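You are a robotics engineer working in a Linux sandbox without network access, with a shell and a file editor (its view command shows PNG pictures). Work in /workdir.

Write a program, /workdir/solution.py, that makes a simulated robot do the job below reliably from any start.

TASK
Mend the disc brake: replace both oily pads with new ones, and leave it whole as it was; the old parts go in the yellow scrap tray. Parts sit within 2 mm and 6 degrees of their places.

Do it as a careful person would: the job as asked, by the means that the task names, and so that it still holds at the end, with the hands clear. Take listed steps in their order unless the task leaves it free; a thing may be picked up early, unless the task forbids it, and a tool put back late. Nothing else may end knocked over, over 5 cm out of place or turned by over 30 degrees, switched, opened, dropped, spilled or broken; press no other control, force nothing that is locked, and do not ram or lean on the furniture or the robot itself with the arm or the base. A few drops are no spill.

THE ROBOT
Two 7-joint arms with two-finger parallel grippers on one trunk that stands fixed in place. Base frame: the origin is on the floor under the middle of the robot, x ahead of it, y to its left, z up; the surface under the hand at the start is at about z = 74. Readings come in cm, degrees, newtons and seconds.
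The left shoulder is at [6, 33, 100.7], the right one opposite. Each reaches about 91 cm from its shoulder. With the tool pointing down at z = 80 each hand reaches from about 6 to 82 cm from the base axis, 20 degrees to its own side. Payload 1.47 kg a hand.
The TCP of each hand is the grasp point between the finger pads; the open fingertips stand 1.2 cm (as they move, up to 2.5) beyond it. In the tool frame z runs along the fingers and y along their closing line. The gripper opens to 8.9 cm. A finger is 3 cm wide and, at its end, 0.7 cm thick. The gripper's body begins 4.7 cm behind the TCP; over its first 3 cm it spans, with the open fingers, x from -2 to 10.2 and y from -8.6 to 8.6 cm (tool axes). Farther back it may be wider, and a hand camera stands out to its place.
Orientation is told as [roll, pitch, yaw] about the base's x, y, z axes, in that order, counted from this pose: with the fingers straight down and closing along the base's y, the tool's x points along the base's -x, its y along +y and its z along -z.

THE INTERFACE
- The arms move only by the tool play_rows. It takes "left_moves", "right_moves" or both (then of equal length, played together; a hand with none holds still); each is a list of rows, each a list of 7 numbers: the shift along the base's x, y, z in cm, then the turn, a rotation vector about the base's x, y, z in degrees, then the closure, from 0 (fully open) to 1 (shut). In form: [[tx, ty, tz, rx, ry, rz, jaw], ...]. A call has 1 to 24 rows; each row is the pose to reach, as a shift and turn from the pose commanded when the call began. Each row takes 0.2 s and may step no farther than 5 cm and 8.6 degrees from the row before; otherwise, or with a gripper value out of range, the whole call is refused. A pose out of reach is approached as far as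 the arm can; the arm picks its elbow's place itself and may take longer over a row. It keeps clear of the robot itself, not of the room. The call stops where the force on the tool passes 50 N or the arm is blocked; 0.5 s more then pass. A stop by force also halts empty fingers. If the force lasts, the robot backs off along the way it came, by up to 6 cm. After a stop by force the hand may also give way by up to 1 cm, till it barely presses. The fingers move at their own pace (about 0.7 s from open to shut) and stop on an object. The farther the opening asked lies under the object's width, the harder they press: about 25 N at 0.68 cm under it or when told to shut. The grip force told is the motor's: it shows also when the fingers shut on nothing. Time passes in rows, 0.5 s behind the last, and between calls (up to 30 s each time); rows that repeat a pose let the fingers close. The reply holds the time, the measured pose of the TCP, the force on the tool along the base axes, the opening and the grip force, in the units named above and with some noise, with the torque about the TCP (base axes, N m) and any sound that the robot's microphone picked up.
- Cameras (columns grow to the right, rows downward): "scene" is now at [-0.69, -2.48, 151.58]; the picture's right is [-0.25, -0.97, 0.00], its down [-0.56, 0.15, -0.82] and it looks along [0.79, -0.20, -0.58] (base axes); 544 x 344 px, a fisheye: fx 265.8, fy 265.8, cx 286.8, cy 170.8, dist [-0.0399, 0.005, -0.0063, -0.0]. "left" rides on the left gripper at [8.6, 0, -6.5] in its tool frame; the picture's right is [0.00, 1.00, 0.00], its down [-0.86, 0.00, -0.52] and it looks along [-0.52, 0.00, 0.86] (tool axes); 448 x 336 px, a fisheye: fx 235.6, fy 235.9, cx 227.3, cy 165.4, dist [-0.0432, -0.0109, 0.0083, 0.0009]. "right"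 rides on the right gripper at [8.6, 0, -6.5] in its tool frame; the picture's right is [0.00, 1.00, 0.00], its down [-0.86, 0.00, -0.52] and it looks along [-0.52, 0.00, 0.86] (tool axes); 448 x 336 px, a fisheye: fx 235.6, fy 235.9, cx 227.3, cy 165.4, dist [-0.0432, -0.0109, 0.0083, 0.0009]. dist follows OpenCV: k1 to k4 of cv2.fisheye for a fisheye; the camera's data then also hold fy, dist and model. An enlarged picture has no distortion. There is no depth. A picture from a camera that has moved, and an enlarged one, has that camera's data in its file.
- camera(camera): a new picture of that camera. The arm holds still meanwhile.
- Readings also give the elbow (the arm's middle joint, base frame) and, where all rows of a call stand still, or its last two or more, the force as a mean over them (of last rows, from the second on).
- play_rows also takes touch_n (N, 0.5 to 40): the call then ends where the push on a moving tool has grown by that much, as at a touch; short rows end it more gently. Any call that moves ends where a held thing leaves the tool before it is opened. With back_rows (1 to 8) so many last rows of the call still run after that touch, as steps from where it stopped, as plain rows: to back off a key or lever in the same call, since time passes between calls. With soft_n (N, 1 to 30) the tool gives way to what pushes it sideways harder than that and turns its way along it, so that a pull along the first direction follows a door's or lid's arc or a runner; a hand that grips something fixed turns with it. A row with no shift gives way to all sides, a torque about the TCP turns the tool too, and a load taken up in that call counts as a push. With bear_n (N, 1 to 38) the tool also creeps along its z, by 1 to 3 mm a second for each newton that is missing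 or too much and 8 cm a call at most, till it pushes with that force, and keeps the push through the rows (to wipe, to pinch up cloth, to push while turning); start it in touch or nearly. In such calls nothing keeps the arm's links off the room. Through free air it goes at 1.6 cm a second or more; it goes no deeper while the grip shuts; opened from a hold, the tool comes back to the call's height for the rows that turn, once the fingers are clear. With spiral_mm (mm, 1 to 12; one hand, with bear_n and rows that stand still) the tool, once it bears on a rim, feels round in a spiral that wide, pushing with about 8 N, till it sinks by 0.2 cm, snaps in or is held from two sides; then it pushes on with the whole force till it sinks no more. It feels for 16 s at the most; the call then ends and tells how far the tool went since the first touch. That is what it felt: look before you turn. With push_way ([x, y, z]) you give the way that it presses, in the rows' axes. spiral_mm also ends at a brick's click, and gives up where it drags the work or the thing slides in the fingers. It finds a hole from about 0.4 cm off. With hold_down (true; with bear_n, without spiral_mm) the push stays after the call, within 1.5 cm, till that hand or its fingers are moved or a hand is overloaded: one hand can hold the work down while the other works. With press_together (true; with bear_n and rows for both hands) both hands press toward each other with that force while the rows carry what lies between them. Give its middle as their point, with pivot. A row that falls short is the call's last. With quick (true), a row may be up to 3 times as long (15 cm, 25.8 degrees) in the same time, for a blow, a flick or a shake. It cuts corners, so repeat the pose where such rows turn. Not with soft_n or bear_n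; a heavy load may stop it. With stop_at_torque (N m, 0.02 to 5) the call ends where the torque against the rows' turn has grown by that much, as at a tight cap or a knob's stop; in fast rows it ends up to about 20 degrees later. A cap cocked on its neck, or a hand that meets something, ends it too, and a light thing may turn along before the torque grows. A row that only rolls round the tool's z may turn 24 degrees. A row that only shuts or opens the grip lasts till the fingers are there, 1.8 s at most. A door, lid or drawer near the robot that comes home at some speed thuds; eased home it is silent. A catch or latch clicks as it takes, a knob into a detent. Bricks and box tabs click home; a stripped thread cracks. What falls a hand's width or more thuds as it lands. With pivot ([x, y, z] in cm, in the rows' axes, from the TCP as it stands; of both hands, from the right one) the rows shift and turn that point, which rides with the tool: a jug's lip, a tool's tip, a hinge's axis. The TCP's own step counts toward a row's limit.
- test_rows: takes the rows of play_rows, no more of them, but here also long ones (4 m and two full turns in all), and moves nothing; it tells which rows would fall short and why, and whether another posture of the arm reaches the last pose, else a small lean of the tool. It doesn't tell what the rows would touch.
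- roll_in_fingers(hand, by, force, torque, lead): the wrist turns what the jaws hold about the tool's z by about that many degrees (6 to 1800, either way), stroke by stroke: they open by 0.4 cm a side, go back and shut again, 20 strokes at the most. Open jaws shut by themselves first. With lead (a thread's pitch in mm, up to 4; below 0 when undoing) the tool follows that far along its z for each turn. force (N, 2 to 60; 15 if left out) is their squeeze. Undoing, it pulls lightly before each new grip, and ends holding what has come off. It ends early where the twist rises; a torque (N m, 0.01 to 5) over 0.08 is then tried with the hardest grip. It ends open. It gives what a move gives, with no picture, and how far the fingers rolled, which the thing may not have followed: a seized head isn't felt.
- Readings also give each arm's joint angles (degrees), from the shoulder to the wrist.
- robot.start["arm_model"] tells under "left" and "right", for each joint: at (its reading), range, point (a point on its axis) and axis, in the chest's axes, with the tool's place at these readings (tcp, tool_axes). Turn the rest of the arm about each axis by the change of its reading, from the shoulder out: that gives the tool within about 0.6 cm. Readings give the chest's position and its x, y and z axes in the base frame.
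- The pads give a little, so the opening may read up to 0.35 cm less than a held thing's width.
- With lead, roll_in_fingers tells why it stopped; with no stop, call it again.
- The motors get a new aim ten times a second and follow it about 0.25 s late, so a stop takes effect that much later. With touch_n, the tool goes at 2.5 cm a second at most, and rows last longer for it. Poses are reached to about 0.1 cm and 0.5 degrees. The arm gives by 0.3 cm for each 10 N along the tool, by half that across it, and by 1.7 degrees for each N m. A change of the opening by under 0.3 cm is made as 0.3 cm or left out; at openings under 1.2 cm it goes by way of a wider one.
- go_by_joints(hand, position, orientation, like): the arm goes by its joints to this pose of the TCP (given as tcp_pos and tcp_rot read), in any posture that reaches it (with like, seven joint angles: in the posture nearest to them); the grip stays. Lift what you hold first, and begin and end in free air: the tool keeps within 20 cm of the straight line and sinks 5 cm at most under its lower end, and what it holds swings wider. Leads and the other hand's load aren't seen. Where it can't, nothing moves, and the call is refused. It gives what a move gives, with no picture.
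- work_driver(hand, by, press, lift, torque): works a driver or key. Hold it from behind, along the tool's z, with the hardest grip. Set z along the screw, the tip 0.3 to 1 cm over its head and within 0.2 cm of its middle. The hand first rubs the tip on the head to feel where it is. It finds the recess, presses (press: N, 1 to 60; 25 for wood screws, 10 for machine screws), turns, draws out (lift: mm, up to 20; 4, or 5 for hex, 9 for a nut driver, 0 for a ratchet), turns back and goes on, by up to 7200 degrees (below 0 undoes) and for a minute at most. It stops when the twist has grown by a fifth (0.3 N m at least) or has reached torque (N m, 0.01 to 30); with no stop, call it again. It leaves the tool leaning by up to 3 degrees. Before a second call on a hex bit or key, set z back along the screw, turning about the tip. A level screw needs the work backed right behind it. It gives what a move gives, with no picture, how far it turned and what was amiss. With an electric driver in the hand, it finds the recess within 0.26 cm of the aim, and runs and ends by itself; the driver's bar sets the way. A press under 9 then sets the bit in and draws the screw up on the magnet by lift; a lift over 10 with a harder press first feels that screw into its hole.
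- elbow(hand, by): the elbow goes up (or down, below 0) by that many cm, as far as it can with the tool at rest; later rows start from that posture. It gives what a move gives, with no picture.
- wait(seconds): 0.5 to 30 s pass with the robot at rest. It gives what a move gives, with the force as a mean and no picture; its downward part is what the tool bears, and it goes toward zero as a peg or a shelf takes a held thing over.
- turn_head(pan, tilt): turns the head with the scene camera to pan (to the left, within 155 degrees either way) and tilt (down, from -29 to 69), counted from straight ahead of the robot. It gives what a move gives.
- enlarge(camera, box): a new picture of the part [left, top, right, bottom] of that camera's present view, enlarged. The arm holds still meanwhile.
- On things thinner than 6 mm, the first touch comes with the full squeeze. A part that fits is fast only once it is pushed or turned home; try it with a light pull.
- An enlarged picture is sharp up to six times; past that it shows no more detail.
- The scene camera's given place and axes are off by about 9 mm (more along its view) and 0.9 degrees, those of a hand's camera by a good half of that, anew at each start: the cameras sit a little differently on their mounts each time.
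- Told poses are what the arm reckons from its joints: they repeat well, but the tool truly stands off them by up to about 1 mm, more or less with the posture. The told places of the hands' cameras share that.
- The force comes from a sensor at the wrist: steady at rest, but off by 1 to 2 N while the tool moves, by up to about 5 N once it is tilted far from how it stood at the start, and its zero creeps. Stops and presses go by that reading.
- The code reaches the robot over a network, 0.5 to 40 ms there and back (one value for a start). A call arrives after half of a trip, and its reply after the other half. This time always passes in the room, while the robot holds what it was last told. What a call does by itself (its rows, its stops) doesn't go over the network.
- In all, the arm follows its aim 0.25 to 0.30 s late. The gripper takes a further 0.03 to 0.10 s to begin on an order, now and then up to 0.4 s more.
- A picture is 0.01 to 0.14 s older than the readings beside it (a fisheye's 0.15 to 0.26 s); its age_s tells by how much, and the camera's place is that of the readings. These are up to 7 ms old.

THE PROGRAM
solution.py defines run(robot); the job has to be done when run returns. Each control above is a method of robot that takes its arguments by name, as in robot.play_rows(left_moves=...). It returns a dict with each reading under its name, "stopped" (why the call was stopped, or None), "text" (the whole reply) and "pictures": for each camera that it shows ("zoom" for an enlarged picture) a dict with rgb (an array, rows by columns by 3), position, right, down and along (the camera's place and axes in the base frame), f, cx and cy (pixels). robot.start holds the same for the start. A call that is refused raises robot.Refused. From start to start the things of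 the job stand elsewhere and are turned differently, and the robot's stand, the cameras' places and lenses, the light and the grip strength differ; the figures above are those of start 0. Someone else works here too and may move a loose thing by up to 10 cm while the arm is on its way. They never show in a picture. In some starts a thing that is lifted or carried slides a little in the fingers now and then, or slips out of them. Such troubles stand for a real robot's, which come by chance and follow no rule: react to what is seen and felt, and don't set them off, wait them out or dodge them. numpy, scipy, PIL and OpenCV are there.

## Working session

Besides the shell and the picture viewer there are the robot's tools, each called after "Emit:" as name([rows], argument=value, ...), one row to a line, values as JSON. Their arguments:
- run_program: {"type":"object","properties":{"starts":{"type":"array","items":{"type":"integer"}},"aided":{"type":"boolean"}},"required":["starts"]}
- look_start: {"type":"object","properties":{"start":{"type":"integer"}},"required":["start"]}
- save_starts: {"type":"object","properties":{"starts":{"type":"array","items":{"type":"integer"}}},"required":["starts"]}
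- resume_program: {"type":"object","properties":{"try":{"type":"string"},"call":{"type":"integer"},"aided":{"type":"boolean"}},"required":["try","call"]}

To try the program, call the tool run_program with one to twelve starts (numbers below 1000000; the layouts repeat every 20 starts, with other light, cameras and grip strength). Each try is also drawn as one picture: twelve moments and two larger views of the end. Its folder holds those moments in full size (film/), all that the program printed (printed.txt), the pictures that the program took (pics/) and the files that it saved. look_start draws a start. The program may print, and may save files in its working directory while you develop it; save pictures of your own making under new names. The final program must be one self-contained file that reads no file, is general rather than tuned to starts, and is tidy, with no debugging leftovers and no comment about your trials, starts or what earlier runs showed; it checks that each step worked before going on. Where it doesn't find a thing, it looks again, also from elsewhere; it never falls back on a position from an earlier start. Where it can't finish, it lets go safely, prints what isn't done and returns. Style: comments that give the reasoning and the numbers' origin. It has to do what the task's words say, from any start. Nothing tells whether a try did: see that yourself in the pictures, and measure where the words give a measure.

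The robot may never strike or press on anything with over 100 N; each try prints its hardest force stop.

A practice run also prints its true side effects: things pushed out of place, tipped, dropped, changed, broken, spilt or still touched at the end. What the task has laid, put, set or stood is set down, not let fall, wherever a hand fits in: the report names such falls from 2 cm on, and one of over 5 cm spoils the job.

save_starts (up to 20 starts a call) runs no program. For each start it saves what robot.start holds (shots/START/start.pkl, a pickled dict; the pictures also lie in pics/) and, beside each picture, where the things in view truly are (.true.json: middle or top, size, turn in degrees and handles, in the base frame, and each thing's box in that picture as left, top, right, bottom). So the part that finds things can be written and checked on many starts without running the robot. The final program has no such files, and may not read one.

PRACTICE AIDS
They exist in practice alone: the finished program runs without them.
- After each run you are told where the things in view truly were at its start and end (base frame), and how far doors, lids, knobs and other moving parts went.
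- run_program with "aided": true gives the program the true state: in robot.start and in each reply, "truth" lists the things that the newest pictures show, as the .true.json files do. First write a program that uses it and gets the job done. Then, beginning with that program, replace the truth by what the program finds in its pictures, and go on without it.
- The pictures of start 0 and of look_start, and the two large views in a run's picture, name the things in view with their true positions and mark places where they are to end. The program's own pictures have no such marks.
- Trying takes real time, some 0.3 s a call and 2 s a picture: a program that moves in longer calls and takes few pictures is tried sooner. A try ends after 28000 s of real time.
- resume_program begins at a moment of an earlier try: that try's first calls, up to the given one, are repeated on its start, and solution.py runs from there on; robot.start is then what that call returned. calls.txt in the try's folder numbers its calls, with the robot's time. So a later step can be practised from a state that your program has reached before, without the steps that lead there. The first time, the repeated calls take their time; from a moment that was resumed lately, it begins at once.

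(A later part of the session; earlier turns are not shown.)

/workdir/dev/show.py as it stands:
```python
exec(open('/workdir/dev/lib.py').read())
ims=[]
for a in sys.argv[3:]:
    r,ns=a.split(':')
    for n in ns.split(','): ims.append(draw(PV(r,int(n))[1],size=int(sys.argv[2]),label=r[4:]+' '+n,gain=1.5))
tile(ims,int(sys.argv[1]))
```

```bash
cd /workdir; awk '$1>=318 && $1<=342 || $1>=378 && $1<=388 || $1>=425 && $1<=520' runs/029_start2/log.txt | grep -v "creep\|stand err\|brake stand\|pad err\|seat " | cut -c1-150; echo; grep "pad stopped\| held \|pad err" runs/029_start12/log.txt | tail -32 | cut -c1-130
```

```text
318 348.2 >> lowered to -0.59 [ 0.1 -0.1 -0.1]
320 350.8 grip left 4.19 [0.1 0.1 0.2]
323 354.1 held [0.1  0.08 1.11] swing -65 [-3.65  0.08 -1.29] 0.80
328 363.8 held [ 0.13 -0.15  1.24] swing -48 [16.38  0.29 -0.22] 0.67
333 371.3 >> pivoted [-0.4 -3.   8.9] 4.16 [-0.01 -1.1   4.51]
335 372.8 held [ 0.66 -0.2   0.96] swing -15 [-14.69  -0.51   1.48] 0.39
336 372.8 held [0.52 0.03 0.68] swing -50 [-50.02  -0.79   1.17] 0.63
340 379.2 held [ 1.06 -0.13  0.17] swing -50 [ 0.13 -0.53  0.67] 0.55
341 381.0    ! play_rows stopped in row 5 (left hand): the held thing left the tool; the commanded pose is now the measured one []
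341 381.0 >> dropped left [-0.32 15.15  3.07]
378 438.9 >> lowered to -0.61 [-0.4 -0.1  0. ]
380 441.5 grip left 4.19 [-0.3  0.1  0. ]
383 445.0 held [-0.1   0.11  0.88] swing -72 [ 0.75 -1.47 -2.85] 0.81
387 454.5    ! play_rows stopped in row 4 (left hand): the held thing left the tool; the commanded pose is now the measured one ['heard: thud']
387 454.5 >> dropped left [-0.19 14.77  7.69]
425 509.9 >> lowered to -0.66 [-0.2  0.6  0.5]
427 512.6 grip left 4.16 [-1.   0.8  3.1]
430 516.1 held [-0.47 -0.17  1.47] swing -71 [-13.93   0.2   -0.04] 0.31
431 516.1 held [-0.21 -0.19  1.59] swing -48 [-36.64   0.1    0.42] 0.63
434 520.7 held [-0.21 -0.13  1.63] swing -43 [-4.45  0.85 -0.31] 0.76
437 525.7 >> pivoted [-0.8 -2.6 -0.8] 4.19 [-0.01 -0.76  4.76]
439 527.3 held [-0.29 -0.14  1.45] swing 5 [-4.72 -0.88 -0.48] 0.78
443 530.3 held [-0.27 -0.14  1.46] swing 4 [ 0.25 -0.09  0.04] 0.85
445 531.9 held [-0.26 -0.16  1.45] swing 4 [ 0.09 -0.03 -0.04] 0.80
457 544.0 pad stopped at 1.56 [-1.5  1.7  6.1] [13.  2. -4.]
462 547.6 held [-0.27 -0.15  1.46] swing 4 [0.1  0.09 0.11] 0.83
464 549.2 held [-0.24 -0.13  1.49] swing 4 [-0.12 -0.06 -0.12] 0.78
476 561.3 pad stopped at 1.53 [-1.5  2.1  5.9] [ 9. 15. -3.]
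481 565.0 held [-0.26 -0.12  1.43] swing 4 [0.09 0.08 0.11] 0.85
483 566.5 held [-0.27 -0.11  1.48] swing 4 [-0.02 -0.09 -0.04] 0.80
496 579.6 pad stopped at 1.44 [-1.9  0.5  7. ] [-2. 10. -1.]
501 583.2 held [-0.23 -0.15  1.75] swing 2 [ 2.33  0.03 -0.18] 0.85
503 584.8 held [-0.23 -0.12  1.74] swing 2 [ 0.08 -0.06 -0.08] 0.81
517 598.8 pad stopped at 1.13 [-2.3  2.6  6.7] [10. 10. -1.]

224 237.5    pad err [0.11 0.04 0.01] rel [0.1  0.14 0.  ] new silver pad 0 89.0
226 239.4 held [ 0.03 -0.09  0.69] swing -1 [ 0.15  0.17 -0.35] 0.89
226 239.4    pad err [ 0.12 -0.01 -0.04] rel [ 0.11  0.09 -0.05] new silver pad 0 89.0
235 248.5 pad stopped at 2.16 [-1.2  1.4  5.1] [ 2. 11. -1.]
240 252.3 held [-0.02 -0.05  0.78] swing -1 [-0.2  -0.15  0.26] 0.90
240 252.3    pad err [ 0.09 -0.01 -0.01] rel [ 0.04 -0.01  0.  ] new silver pad 0 89.0
242 254.0 held [ 0.   -0.09  0.74] swing 2 [ 3.59  0.16 -0.17] 0.70
242 254.0    pad err [ 0.03 -0.1  -0.02] rel [-0.02 -0.1  -0.  ] new silver pad 0 89.0
253 265.3 pad stopped at 1.83 [-2.7  1.6  6.4] [13.  9.  2.]
258 269.1 held [ 0.01 -0.1   0.69] swing -1 [-3.78 -0.1   0.21] 0.93
258 269.1    pad err [0.06 0.07 0.03] rel [-0.04  0.07 -0.  ] new silver pad 4 89.0
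260 270.9 held [-0.03 -0.08  0.73] swing 2 [ 3.35  0.05 -0.18] 0.70
260 270.9    pad err [ 0.1  -0.03  0.  ] rel [ 0.01 -0.03 -0.03] new silver pad 0 89.0
271 281.9 pad stopped at 1.95 [-3.2  0.7  6.9] [7. 5. 2.]
276 285.8 held [ 0.01 -0.1   0.7 ] swing -1 [-2.54 -0.    0.04] 0.94
276 285.8    pad err [0.08 0.07 0.03] rel [-0.01  0.08 -0.01] new silver pad 3 89.0
278 287.4 held [ 0.06 -0.07  0.66] swing -1 [-0.06  0.18 -0.1 ] 0.91
278 287.4    pad err [ 0.06  0.04 -0.02] rel [-0.02  0.05 -0.06] new silver pad 0 89.0
298 307.1 pad stopped at -0.03 [-1.6  1.3  5.3] [2. 2. 0.]
334 338.5    pad err [ 0.03  0.04 -0.  ] rel [-0.02  0.05 -0.  ] new silver pad 1 -90.0
339 344.5 held [ 1.08 -0.08  0.64] swing -0 [ 0.05 -0.06 -0.26] 0.69
339 344.5    pad err [ 0.04 -0.03  0.07] rel [-0.01 -0.02  0.07] new silver pad 1 -90.0
343 348.3 held [ 1.02 -0.1   0.67] swing 0 [-0.19 -0.12  0.09] 0.75
343 348.3    pad err [0.05 0.02 0.05] rel [-0.02 -0.02  0.07] new silver pad 1 -91.0
345 349.9 held [ 1.04 -0.08  0.67] swing 0 [ 0.02  0.17 -0.05] 0.79
345 349.9    pad err [ 0.11  0.11 -0.05] rel [ 0.05  0.08 -0.04] new silver pad 0 -91.0
354 359.1 pad stopped at 2.06 [-2.5  0.9  5.4] [ 3.  2. -2.]
359 362.5 held [ 1.03 -0.05  0.66] swing 0 [-0.17 -0.03  0.08] 0.76
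359 362.5    pad err [ 0.03  0.12 -0.04] rel [-0.12 -0.   -0.06] new silver pad 1 -91.0
361 363.9 held [ 1.04 -0.07  0.64] swing 0 [-0.04 -0.06 -0.05] 0.78
361 363.9    pad err [0.05 0.08 0.04] rel [-0.1  -0.03  0.02] new silver pad 1 -91.0
381 383.6 pad stopped at -0.02 [-2.7  1.8  6.3] [ 1. 18. -3.]
```

```bash
cd /workdir; ls runs/029_start2/p3[23]*.pkl runs/029_start2/p38*.pkl runs/029_start2/p4[234]*.pkl | tr '\n' ' '
```

```text
runs/029_start2/p323.pkl runs/029_start2/p328.pkl runs/029_start2/p335.pkl runs/029_start2/p336.pkl runs/029_start2/p383.pkl runs/029_start2/p430.pkl runs/029_start2/p431.pkl runs/029_start2/p434.pkl runs/029_start2/p439.pkl runs/029_start2/p442.pkl runs/029_start2/p443.pkl runs/029_start2/p445.pkl 
```

```bash
cd /workdir; python3 dev/show.py 4 380 029_start2:323,328,335,336,340,383,430,434; awk '$1>=318 && $1<=342 || $1>=378 && $1<=388' runs/029_start2/log.txt | grep "pad err" | cut -c1-150; sed -n '321,342p;381,388p' runs/029_start2/calls.txt | tr '\n' ';'
```

```text
323 354.1    pad err [ 0.13  0.07 -0.01] rel [-0.08  0.19 -0.04] new silver pad 64 -93.0
328 363.8    pad err [ 0.16 -0.61 -0.01] rel [-0.05 -0.49 -0.04] new silver pad 14 88.0
335 372.8    pad err [ 0.21  0.24 -0.5 ] rel [-0.    0.36 -0.54] new silver pad 23 89.0
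336 372.8    pad err [0.01 1.31 0.35] rel [-0.2   1.43  0.31] new silver pad 23 89.0
340 379.2    pad err [0.15 1.1  0.24] rel [-0.06  1.21  0.21] new silver pad 13 89.0
383 445.0    pad err [0.09 0.03 0.15] rel [-0.13  0.16  0.1 ] new silver pad 71 81.0
321 352.4 s play_rows;322 354.1 s play_rows;323 354.1 s enlarge;324 355.7 s play_rows;325 361.2 s go_by_joints;326 362.2 s play_rows;327 363.8 s play_rows;328 363.8 s enlarge;329 365.7 s play_rows;330 366.6 s play_rows;331 367.6 s play_rows;332 369.1 s play_rows;333 371.3 s play_rows;334 372.8 s play_rows;335 372.9 s enlarge;336 373.2 s enlarge;337 376.1 s play_rows;338 377.9 s play_rows;339 379.2 s play_rows;340 379.2 s enlarge;341 381.0 s play_rows;342 382.4 s play_rows;381 443.1 s play_rows;382 445.0 s play_rows;383 445.0 s enlarge;384 446.5 s play_rows;385 452.3 s go_by_joints;386 453.3 s play_rows;387 454.5 s play_rows;388 455.9 s play_rows;
```

View /workdir/pics/m.png

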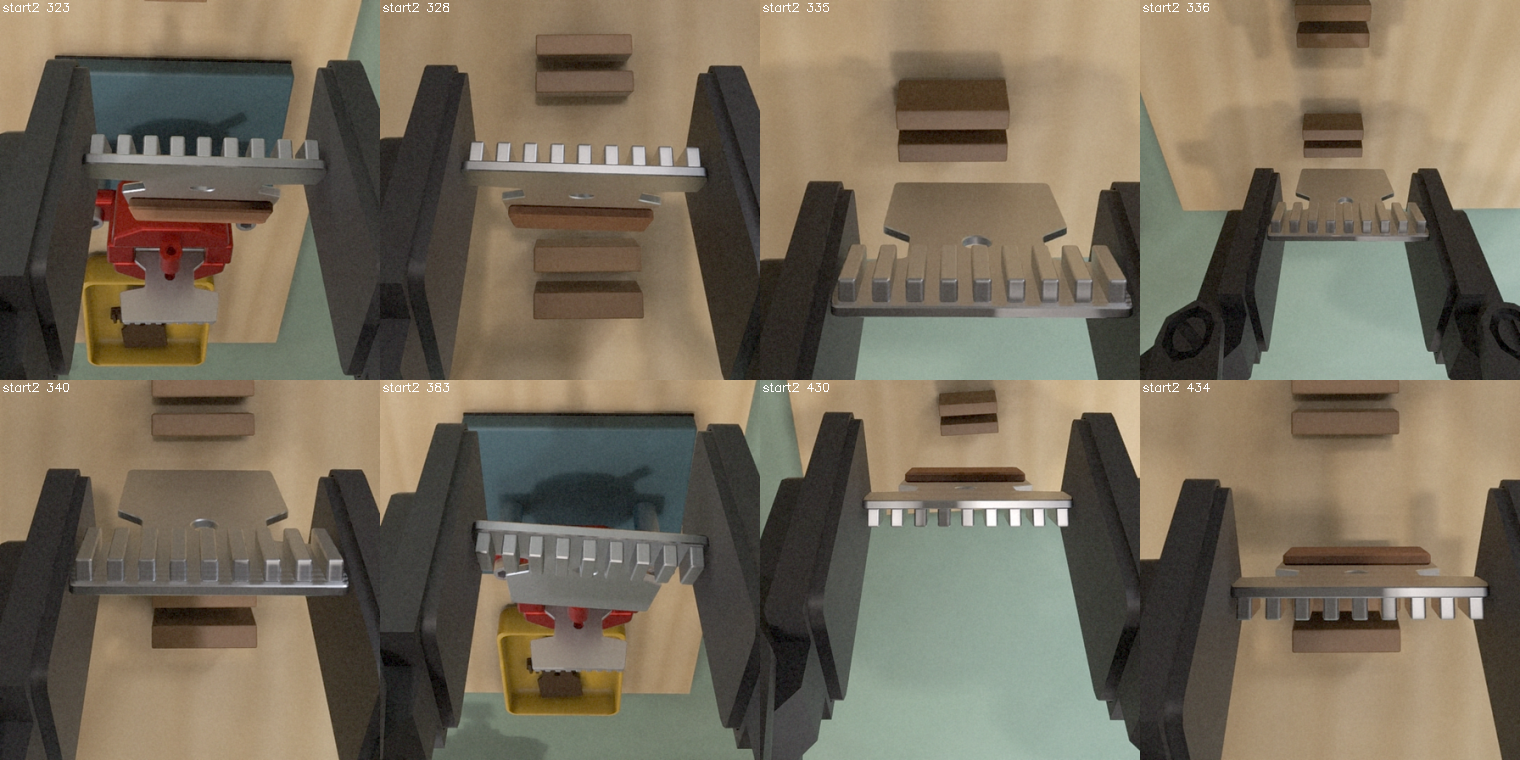

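```bash
cd /workdir; ls; wc -l src/*; cat dev/build.py; cat src/a_geom.py src/c_view.py
```

```text
dev
pics
runs
shots
solution.py
src
start0
   59 src/a_geom.py
  127 src/c_view.py
   99 src/d_plate.py
   85 src/e_pad.py
   47 src/f_pin.py
   30 src/g_spots.py
   69 src/h_loose.py
  170 src/m_arm.py
   56 src/n_grasp.py
  736 src/p_job.py
 1478 total
import glob,sys,re
mode=sys.argv[1] if len(sys.argv)>1 else 'dev'
s='\n\n'.join(open(f).read() for f in sorted(glob.glob('/workdir/src/*.py')))
if mode=='final': s=''.join(l for l in s.splitlines(True) if not l.rstrip().endswith('#dev'))
else:
    s+=open('/workdir/dev/wrap.py').read()
    for f in sys.argv[2:]: s+=open(f).read()
compile(s,'solution.py','exec'); open('/workdir/solution.py','w').write(s); print(mode,len(s.splitlines()),'lines')
import contextlib
import functools

import cv2
import numpy as np
from scipy.ndimage import map_coordinates, maximum_filter
from scipy.optimize import least_squares
from scipy.spatial.transform import Rotation

X, Y, Z = np.eye(3)


def turn(axis, degrees=1.0):
    """Rotation matrix (or a stack of them) for the rotation vector axis * degrees."""
    return Rotation.from_rotvec(np.multiply.outer(degrees, axis), degrees=True).as_matrix()


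def rotvec(axes):
    return Rotation.from_matrix(axes).as_rotvec(degrees=True)


def unit(v):
    return v / np.maximum(np.linalg.norm(v, axis=-1, keepdims=True), 1e-9)


def grid(*ranges):
    """Every combination of the given values, one per row."""
    return np.stack(np.meshgrid(*ranges, indexing="ij"), -1).reshape(-1, len(ranges)).astype(float)


def span(half, step):
    n = round(half / step)
    return np.arange(-n, n + 1) * step


class Pose:
    """A frame: its origin and its axes (as columns), told in the parent frame."""

    def __init__(self, at=(0, 0, 0), axes=np.eye(3)):
        self.at, self.axes = np.array(at, float), np.array(axes, float)

    def __call__(self, points):
        return np.asarray(points, float) @ self.axes.T + self.at

    def __mul__(self, other):
        return Pose(self(other.at), self.axes @ other.axes)

    def inverse(self):
        return Pose(-self.axes.T @ self.at, self.axes.T)

    def local(self, points):
        return (np.asarray(points, float) - self.at) @ self.axes

    def shifted(self, by):
        return Pose(self.at + by, self.axes)

    def nudged(self, six):
        """Shifted by six[:3] and turned by the rotation vector six[3:], both in its own axes."""
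        return self * Pose(six[:3], turn(six[3:]))
FAINT_EDGE = 0.02       # change of log brightness per pixel; about three times the grain


class View:
    """An enlarged (hence undistorted) picture and where it was taken from."""

    def __init__(self, picture, mount=np.zeros(6)):
        self.rgb = picture["rgb"].astype(np.float32)
        self.size = np.array(self.rgb.shape[1::-1])
        self.focal = picture["f"]
        self.centre = np.array([picture["cx"], picture["cy"]])
        u, _, vt = np.linalg.svd(np.column_stack([picture[k] for k in ("right", "down", "along")]))
        self.told = Pose(picture["position"], u @ vt)
        self.camera = self.told.nudged(mount)
        self.focus = 1.0                 # or a picture of weights, to count only the edges of some parts
        self._layers = {}

    def pixels(self, points, camera=None):
        p = (camera or self.camera).local(points)
        return self.centre + self.focal * p[..., :2] / np.maximum(p[..., 2:], 1.0)

    def inside(self, pixels, margin=2):
        return ((pixels >= margin) & (pixels < self.size - 1 - margin)).all(-1)

    def scale(self, point):
        """Pixels per cm at that point."""
        return self.focal / np.linalg.norm(point - self.camera.at)

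    def layer(self, name, blur=1.0):
        """One colour measure of the picture, as rows x columns x channels.

        They are logarithms or ratios, so that a shadow or a dim start does not weaken an edge;
        the 12 grey levels added keep the grain of the darkest parts from blowing up."""
        key = name, round(blur, 1)
        if key not in self._layers:
            r, g, b = np.log(cv2.GaussianBlur(self.rgb, (0, 0), max(blur, 0.6)) + 12).transpose(2, 0, 1)
            self._layers[key] = np.dstack({
                "warm": [r - b],                              # wood is warm, the plate and steel are not
                "red": [r - g],
                "bright": [(r + g + b) / 3],
                "blue": [b - g],                              # far below zero on the tray and the pin's head
                "wood": [np.exp(r) / 100 - 0.6 * np.exp(b) / 100],   # bright and warm
                "tint": [(r + g + b) / 15, r - b, r - g],     # for edges of shiny steel, with highlights near them
                "any": [(r + g + b) / 3, r - b, r - g],       # for an edge of unknown colours
            }[name])
        return self._layers[key]

    def pick(self, image, points):
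        """The image's values where the points show (nearest pixel); NaN outside the picture."""
        px = np.rint(self.pixels(points)).astype(np.int32)
        values = image[np.clip(px[..., 1], 0, self.size[1] - 1), np.clip(px[..., 0], 0, self.size[0] - 1)]
        values[~self.inside(px, 0)] = np.nan
        return values

    def read(self, name, points, blur=1.0):
        return self.pick(self.layer(name, blur)[..., 0], points)

    def edge_maps(self, slack):
        """For eight directions: how clearly an edge runs that way within slack pixels (-1 to 1)."""
        key = "edges", int(round(slack))
        if key not in self._layers:
            layer = self.layer("any", 1.0 + 0.15 * key[1])
            dy, dx = np.gradient(layer, axis=(0, 1))
            across = [np.tanh(np.linalg.norm(dy * np.cos(a) - dx * np.sin(a), axis=-1) / FAINT_EDGE) for a in np.arange(8) * np.pi / 8]
            maps = np.array([self.focus * across[k] * (across[k] - across[k - 4]) for k in range(8)], np.float32)
            near = cv2.getStructuringElement(cv2.MORPH_ELLIPSE, (key[1] // 2 * 2 + 1,) * 2)
            maps = [cv2.GaussianBlur(cv2.dilate(m, near), (0, 0), 0.5 + key[1] / 3) for m in maps]
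            self._layers[key] = np.pad(maps, ((0, 0), (1, 1), (1, 1)))
        return self._layers[key]

    def edge_score(self, points, along, shifts, slack):
        """For each shift of the model: the mean evidence for its edges, to within slack cm."""
        maps = self.edge_maps(slack * self.scale(points.mean(0) + shifts.mean(0)))
        middle = points + shifts.mean(0)
        run = self.pixels(middle + 0.02 * along) - self.pixels(middle)
        way = np.rint(np.arctan2(run[:, 1], run[:, 0]) * 8 / np.pi).astype(int) % 8
        p = self.camera.local(points).astype(np.float32) + (shifts @ self.camera.axes).astype(np.float32)[:, None]
        column, row = (np.clip(p[..., k] * np.float32(self.focal) / np.maximum(p[..., 2], 1) + np.float32(self.centre[k] + 1.5),
                               0, self.size[k] + 1).astype(np.int32) for k in (0, 1))
        return maps[way, row, column].mean(1)

    def find_edges(self, name, pixels, normals, reach, signed):
        """Along each normal, the offset (within +-reach pixels) and the strength of the best edge."""
        steps = span(reach + 1, 0.5)
        along = normals[:, ::-1] * [1, -1]
        line = (pixels[:, None, None] + steps[:, None, None] * normals[:, None, None]
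                + np.array([-1.5, 0, 1.5])[:, None] * along[:, None, None])
        layer = self.layer(name)
        profile = np.stack([map_coordinates(layer[..., c], [line[..., 1], line[..., 0]], order=1, mode="nearest").mean(2)
                            for c in range(layer.shape[2])], -1)
        slope = np.gradient(profile, 0.5, axis=1)
        slope = slope[..., 0] if signed else np.linalg.norm(slope, axis=-1)
        # of two edges of like strength the nearer one is the more likely
        k = np.clip((slope * (1 - 0.5 * (steps / (reach + 1)) ** 2)).argmax(1), 1, len(steps) - 2)
        a, b, c = (slope[np.arange(len(k)), k + d] for d in (-1, 0, 1))
        peak = np.clip(0.25 * (a - c) / np.minimum(a - 2 * b + c, -1e-9), -0.5, 0.5)
        return steps[k] + peak, b


def fit_edges(views, model, guess, spread, layer, reaches, faint, signed=False, start=None):
    """Moves a model's edges onto the pictures' edges.

    model(x, i) gives the camera pose, points and outward directions across the edges for view i;
    spread is how far each number may plausibly be from its guess; reaches (cm) narrow round by round.
    Returns the numbers and, per view, which points have an edge within a pixel of them."""
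    x = np.array(guess if start is None else start, float)
    for reach in reaches:
        marks = []
        for i, view in enumerate(views):
            camera, points, along, out = model(x, i)
            px = view.pixels(points, camera)
            normal = unit(view.pixels(points + 0.02 * along, camera) - px)[:, ::-1] * [1, -1]
            if signed:
                normal *= np.sign(((view.pixels(points + 0.02 * out, camera) - px) * normal).sum(1))[:, None]
            reach_px = max(2.0, reach * view.scale(points.mean(0)))
            offset, strength = view.find_edges(layer, px, normal, reach_px, signed)
            weight = view.inside(px, 4) * np.clip(strength / faint - 0.5, 0, 1)
            marks.append((px + offset[:, None] * normal, normal, weight, max(0.5, reach_px / 5)))

        def misses(x):
            return [((view.pixels(*model(x, i)[1::-1]) - m[0]) * m[1]).sum(1) for i, (view, m) in enumerate(zip(views, marks))]

        for _ in range(3):      # reweighted least squares with Cauchy weights
            weights = [m[2] / np.hypot(m[3], miss) for m, miss in zip(marks, misses(x))]
            x = least_squares(lambda x: np.concatenate([w * miss for w, miss in zip(weights, misses(x))] + [(x - guess) / spread]),
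                              x, x_scale=spread, max_nfev=3).x
    return x, [(m[2] > 0.3) & (abs(miss) < 1.2) for m, miss in zip(marks, misses(x))]
```

```bash
cd /workdir; cat src/d_plate.py src/e_pad.py src/f_pin.py
```

```text
def upright(x, y, z, yaw):
    return Pose([x, y, z], turn(Z, yaw))


class Slab:
    """A level rectangle that stands out from the wooden board; its frame lies in the middle of its top."""

    def __init__(self, name, half_x, half_y, corner, wall, coarse, fine, sharp):
        self.name, self.wall, self.coarse, self.fine, self.sharp = name, wall, coarse, fine, sharp
        self.half = np.array([half_x, half_y])
        rows = []
        for out, half, length in ((X, half_x, half_y), (-X, half_x, half_y), (Y, half_y, half_x), (-Y, half_y, half_x)):
            along = np.cross(Z, out)
            rows += [(half * out + s * along, along, out) for s in np.linspace(corner - length, length - corner, 24)]
        self.points, self.along, self.out = (np.array(column) for column in zip(*rows))

    def walls_shown(self, eye):
        return ((eye - self.points) * self.out).sum(1) > 0.3

    def clean_edges(self, pose, eye):
        """The upper edges whose wall is hidden: a wall in view mirrors the wood and blurs the outline."""
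        keep = ~self.walls_shown(pose.local(eye))
        return self.points[keep], self.along[keep], self.out[keep]

    def search(self, view, near, reach, twist):
        """The pose within reach cm and twist degrees of near at which the outline has the most contrast."""
        outline = (self.points - np.outer(self.walls_shown(near.local(view.camera.at)), self.wall * Z))[::2]
        shifts = grid(span(reach, 0.4), span(reach, 0.4), [0])[:, None]
        best = -1, near
        for yaw in span(twist, 3):
            pose = near * upright(0, 0, 0, yaw)
            outer, inner = (view.read(self.coarse, pose(outline + side * self.out[::2]) + shifts, 0.15 * view.scale(near.at))
                            for side in (0.45, -0.45))
            score = np.nan_to_num(np.clip((outer - inner) / 0.3, -0.5, 1)).mean(1)
            if score.max() > best[0]:
                best = score.max(), pose.shifted(shifts[score.argmax(), 0])
        return best

    def fit(self, view, near, reach=1.2, twist=6):
        """The exact pose at near's height, or None where the picture does not bear it out."""
        score, pose = self.search(view, near, reach, twist)
        points, along, out = self.clean_edges(pose, view.camera.at)

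        def model(x, _):
            p = pose * upright(*x)
            return view.camera, p(points), along @ p.axes.T, out @ p.axes.T

        reaches = (0.4, 0.2, 0.08) if self.sharp else (0.7, 0.6)      # a rounded rim shows 0.15 cm wider or narrower with the light
        x, (hits,) = fit_edges([view], model, np.zeros(4), np.array([1, 1, 0.02, 5]), self.fine, reaches, 0.03, True)
        note(self.name, 'score %.2f' % score, hits.reshape(-1, 24).mean(1).round(2))  #dev
        return pose * upright(*x) if score > 0.6 and (hits.mean() > 0.55 or not self.sharp) else None


PLATE = Slab("brake stand", 6.0, 6.0, corner=0.6, wall=1.0, coarse="warm", fine="wood", sharp=True)
TRAY = Slab("scrap tray", 4.15, 5.4, corner=1.2, wall=2.0, coarse="blue", fine="blue", sharp=False)


def calibrate(views, near):
    """The plate's pose and the camera's offset on its mount, from several views of the plate."""
    rough = [PLATE.search(view, near, 3.2, 6)[1] for view in views]
    outlines = [PLATE.clean_edges(pose, view.told.at) for view, pose in zip(views, rough)]

    def model(x, i):
        # x: the plate (4), the mount (6), and per view how far the arm stood off its told place (3)
        plate = near * upright(*x[:4])
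        points, along, out = outlines[i]
        camera = views[i].told.nudged(x[4:10]).shifted(x[10 + 3 * i:13 + 3 * i])
        return camera, plate(points), along @ plate.axes.T, out @ plate.axes.T

    def off_rough(x):
        return np.concatenate([(view.pixels(*model(x, i)[1::-1]) - view.pixels(rough[i](outlines[i][0]), view.told))[::12].ravel() / 8
                               for i, view in enumerate(views)] + [x / spread])

    spread = np.r_[3, 3, 2, 10, [0.6] * 6, [0.05] * 3 * len(views)]
    x = least_squares(off_rough, np.zeros(len(spread)), loss="soft_l1", x_scale=spread).x
    x, hits = fit_edges(views, model, np.zeros(len(spread)), spread, "wood", (0.7, 0.3, 0.12, 0.08), 0.03, True, start=x)
    return near * upright(*x[:4]), x[4:10], np.concatenate(hits).mean()


def ring(radius):
    return turn(Z, np.arange(0, 360, 15)) @ (radius * X)


def likeliest_stand(view, height):
    """The best place for a red thing on a cool plate amid warm wood, and how clear it is.

    The leaflet shows red brakes on plates too, but amid paper."""
    cells = grid(np.arange(20, 85), np.arange(-55, 56), [height])
    blur = 0.5 * view.scale(cells.mean(0))
    inner, outer = (np.median(np.nan_to_num(view.read("warm", cells[:, None] + ring(r), blur)), 1) for r in (5.2, 8.6))
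    red = np.nan_to_num(view.read("red", cells + 4 * Z, blur))
    score = np.minimum(outer - inner, red)
    return cells[score.argmax()], score.max()


def likeliest_tray(view, stand):
    cells = stand(grid(span(35, 1), span(35, 1), [0]))
    yellow = np.nan_to_num(-view.read("blue", cells, 2 * view.scale(stand.at)))
    return cells[yellow.argmax()]
# A pad's own frame: origin in the pin hole, X across, Y towards the fins, Z up to the head.
# The sizes are read off enlarged pictures; the outline is (half width, height) from foot to top.
PAD_OUTLINE = np.array([(1.585, -2.845), (1.585, -0.655), (1.09, -0.255), (1.09, 0.56), (2.045, 0.735), (2.01, 1.955)])
PAD_FOOT, PAD_TOP, PAD_WIDTH = -2.845, 1.955, 4.2
PAD_MIDDLE, PAD_HEAD = -0.45 * Z, 1.35 * Z
PAD_FACE, PAD_HOLE = 0.075, 0.24                 # half the sheet's thickness; the hole's radius
LINING = np.array([(-1.5, -0.275, -2.8), (1.5, -PAD_FACE, -1.13)])      # opposite corners
FIN, FIN_PITCH = np.array([(-0.11, PAD_FACE, 0.825), (0.11, 0.42, 1.84)]), 0.45


def dots(corners, counts):
    """Evenly spread points on a chain of straight edges, each with its edge's direction."""
    corners = np.array(corners, float)
    return [(a + (b - a) * (k + 0.5) / n, unit(b - a))
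            for a, b, n in zip(corners, corners[1:], np.broadcast_to(counts, len(corners) - 1)) for k in range(n)]


def pad_edges():
    marks = []
    for y in (-PAD_FACE, PAD_FACE):
        for side in (-1, 1):
            outline = [(0, y, PAD_FOOT), *((side * x, y, z) for x, z in PAD_OUTLINE), (0, y, PAD_TOP)]
            marks += dots(outline, (8, 12, 5, 5, 5, 4, 8))
        marks += [(spin @ (PAD_HOLE, y, 0), spin @ Z) for spin in turn(Y, np.arange(0, 360, 30))]
    (x0, y0, z0), (x1, y1, z1) = LINING
    marks += dots([(x0, y0, z0), (x1, y0, z0), (x1, y0, z1), (x0, y0, z1), (x0, y0, z0)], (12, 6, 12, 6))
    marks += dots([(x0, y1, z1), (x1, y1, z1)], 12)
    for middle in np.arange(-4, 5) * FIN_PITCH:
        (x0, y0, z0), (x1, y1, z1) = FIN + middle * X
        marks += dots([(x0, y0, z1), (x0, y1, z1), (x0, y1, z0), (x1, y1, z0), (x1, y1, z1), (x1, y0, z1), (x0, y0, z1)], (2, 2, 1, 2, 2, 1))
        marks += dots([(x0, y1, z1), (x1, y1, z1)], 1)
    return tuple(np.array(column) for column in zip(*marks))


PAD_POINTS, PAD_ALONG = pad_edges()


def in_box(points, corners):
    return ((points > corners[0]) & (points < corners[1])).all(-1)


def in_pad(points):
    x, y, z = np.moveaxis(points, -1, 0)
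    sheet = (abs(y) < PAD_FACE) & (abs(x) < np.interp(z, *PAD_OUTLINE.T[::-1], 0, 0)) & (np.hypot(x, z) > PAD_HOLE)
    nearest_fin = np.clip(np.rint(x / FIN_PITCH), -4, 4) * FIN_PITCH
    return sheet | in_box(points, LINING) | in_box(points - nearest_fin[..., None] * X, FIN)


@functools.cache
def pad_shows_from(eye):
    rays = unit(np.array(eye) - PAD_POINTS)[:, None] * np.geomspace(0.02, 2.5, 30)[:, None]
    return ~in_pad(PAD_POINTS[:, None] + rays).any(1)


def pad_shows(view, pose, above):
    """Which of the pad's edge points are not hidden by itself, and lie above that height of it."""
    eye = np.rint(14 * unit(pose.local(view.camera.at)))
    return pad_shows_from(tuple(eye)) & (PAD_POINTS[:, 2] > above)


def search_pad(views, poses, shifts, slack, above=-9, every=1):
    """Scores each pose at each shift; gives (score, pose at its best shift), the best first."""
    found = []
    for pose in poses:
        score = 0
        for view in views:
            shows = np.flatnonzero(pad_shows(view, pose.shifted(shifts.mean(0)), above))[::every]
            score = score + view.edge_score(pose(PAD_POINTS[shows]), PAD_ALONG[shows] @ pose.axes.T, shifts, slack) / len(views)
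        found.append((score.max(), pose.shifted(shifts[score.argmax()])))
    return sorted(found, key=lambda f: -f[0])


def fit_pad(views, pose, spread, above=-9):
    """The pad's exact pose, and the share of its edge points that the pictures bear out."""
    shows = [pad_shows(view, pose, above) for view in views]

    def model(x, i):
        # x: the pad (6) and, with several views, how far the arm stood off its told place in each (3)
        p = pose.nudged(x[:6])
        camera = views[i].camera.shifted(x[6 + 3 * i:9 + 3 * i] if len(views) > 1 else 0)
        return camera, p(PAD_POINTS[shows[i]]), PAD_ALONG[shows[i]] @ p.axes.T, None

    spread = np.r_[spread, [0.04] * 3 * len(views) * (len(views) > 1)]
    x, hits = fit_edges(views, model, np.zeros(len(spread)), spread, "any", (0.08, 0.06, 0.04, 0.04), FAINT_EDGE)
    return pose.nudged(x[:6]), np.concatenate(hits).mean()
# The pin's own frame: origin in the middle of its head, Y along the shaft. (y, radius) of its profile:
PIN_PROFILE = np.array([(0.565, 0.15), (3.77, 0.15), (4.135, 0.05)])
HEAD_HALF, HEAD_RADIUS, PIN_TIP = 0.565, 0.5, 4.135
PIN_HEIGHT, PIN_HOME = 6.38, -2.185          # in the stand's frame: the holes' axis, and the head when home


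def pin_edges(pose, eye):
    """The outline of the shaft and the cone as seen from eye."""
    across = unit(np.cross(Y, pose.local(eye)))
    marks = [mark for side in (-1, 1) for mark in dots([y * Y + side * r * across for y, r in PIN_PROFILE], (30, 8))]
    marks += dots([PIN_TIP * Y - 0.05 * across, PIN_TIP * Y + 0.05 * across], 3)
    points, along = (np.array(column) for column in zip(*marks))
    return pose(points), along @ pose.axes.T


def find_pin(views, near, pivot):
    """The held pin's pose from two cameras, and how well it fits. It may have shifted, or swung about the jaws' axis, pivot."""
    shifts = grid(span(0.4, 0.05), span(0.4, 0.1), span(0.4, 0.05)) @ near.axes.T
    best = -1, near
    for swing in span(24, 2):
        pose = Pose(near.at, turn(pivot, swing) @ near.axes)
        score = sum(view.edge_score(*pin_edges(pose, view.camera.at), shifts, 0.04) for view in views)
        if score.max() > best[0]:
            best = score.max(), pose.shifted(shifts[score.argmax()])

    def model(x, i):
        return views[i].camera, *pin_edges(best[1].nudged(x), views[i].camera.at), None

    x, hits = fit_edges(views, model, np.zeros(6), np.array([0.2, 0.2, 0.2, 3, 0.01, 3]), "tint", (0.12, 0.08, 0.05, 0.04), FAINT_EDGE)
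    note('pin score %.2f' % (best[0] / len(views)), [round(float(h.mean()), 2) for h in hits])  #dev
    return best[1].nudged(x), min(h.mean() for h in hits)


def gold_coloured(view):
    """A picture that is 1 where there is as little blue as on the pin's head, and 0 on wood."""
    return np.clip(-view.layer("blue")[..., 0] - 0.4, 0, 0.5) / 0.5


def find_head(view, stand):
    """Where along the holes' axis the pin's gold head is, and how clearly it is gold."""
    ys = np.arange(-5.2, -1, 0.02)
    facing = unit((stand.local(view.camera.at) - PIN_HEIGHT * Z) * [1, 0, 1])
    skin = (turn(Y, span(40, 10)) @ facing) * HEAD_RADIUS + PIN_HEIGHT * Z
    gold = np.nan_to_num(view.pick(gold_coloured(view), stand(ys[:, None, None] * Y + skin))).mean(1)
    off = abs(ys[:, None] - ys)
    fits = ((off < HEAD_HALF) - 1.0 * (off > HEAD_HALF) * (off < 1.5 * HEAD_HALF)) @ gold * 0.02 / (2 * HEAD_HALF)
    return ys[fits.argmax()], fits.max()
```

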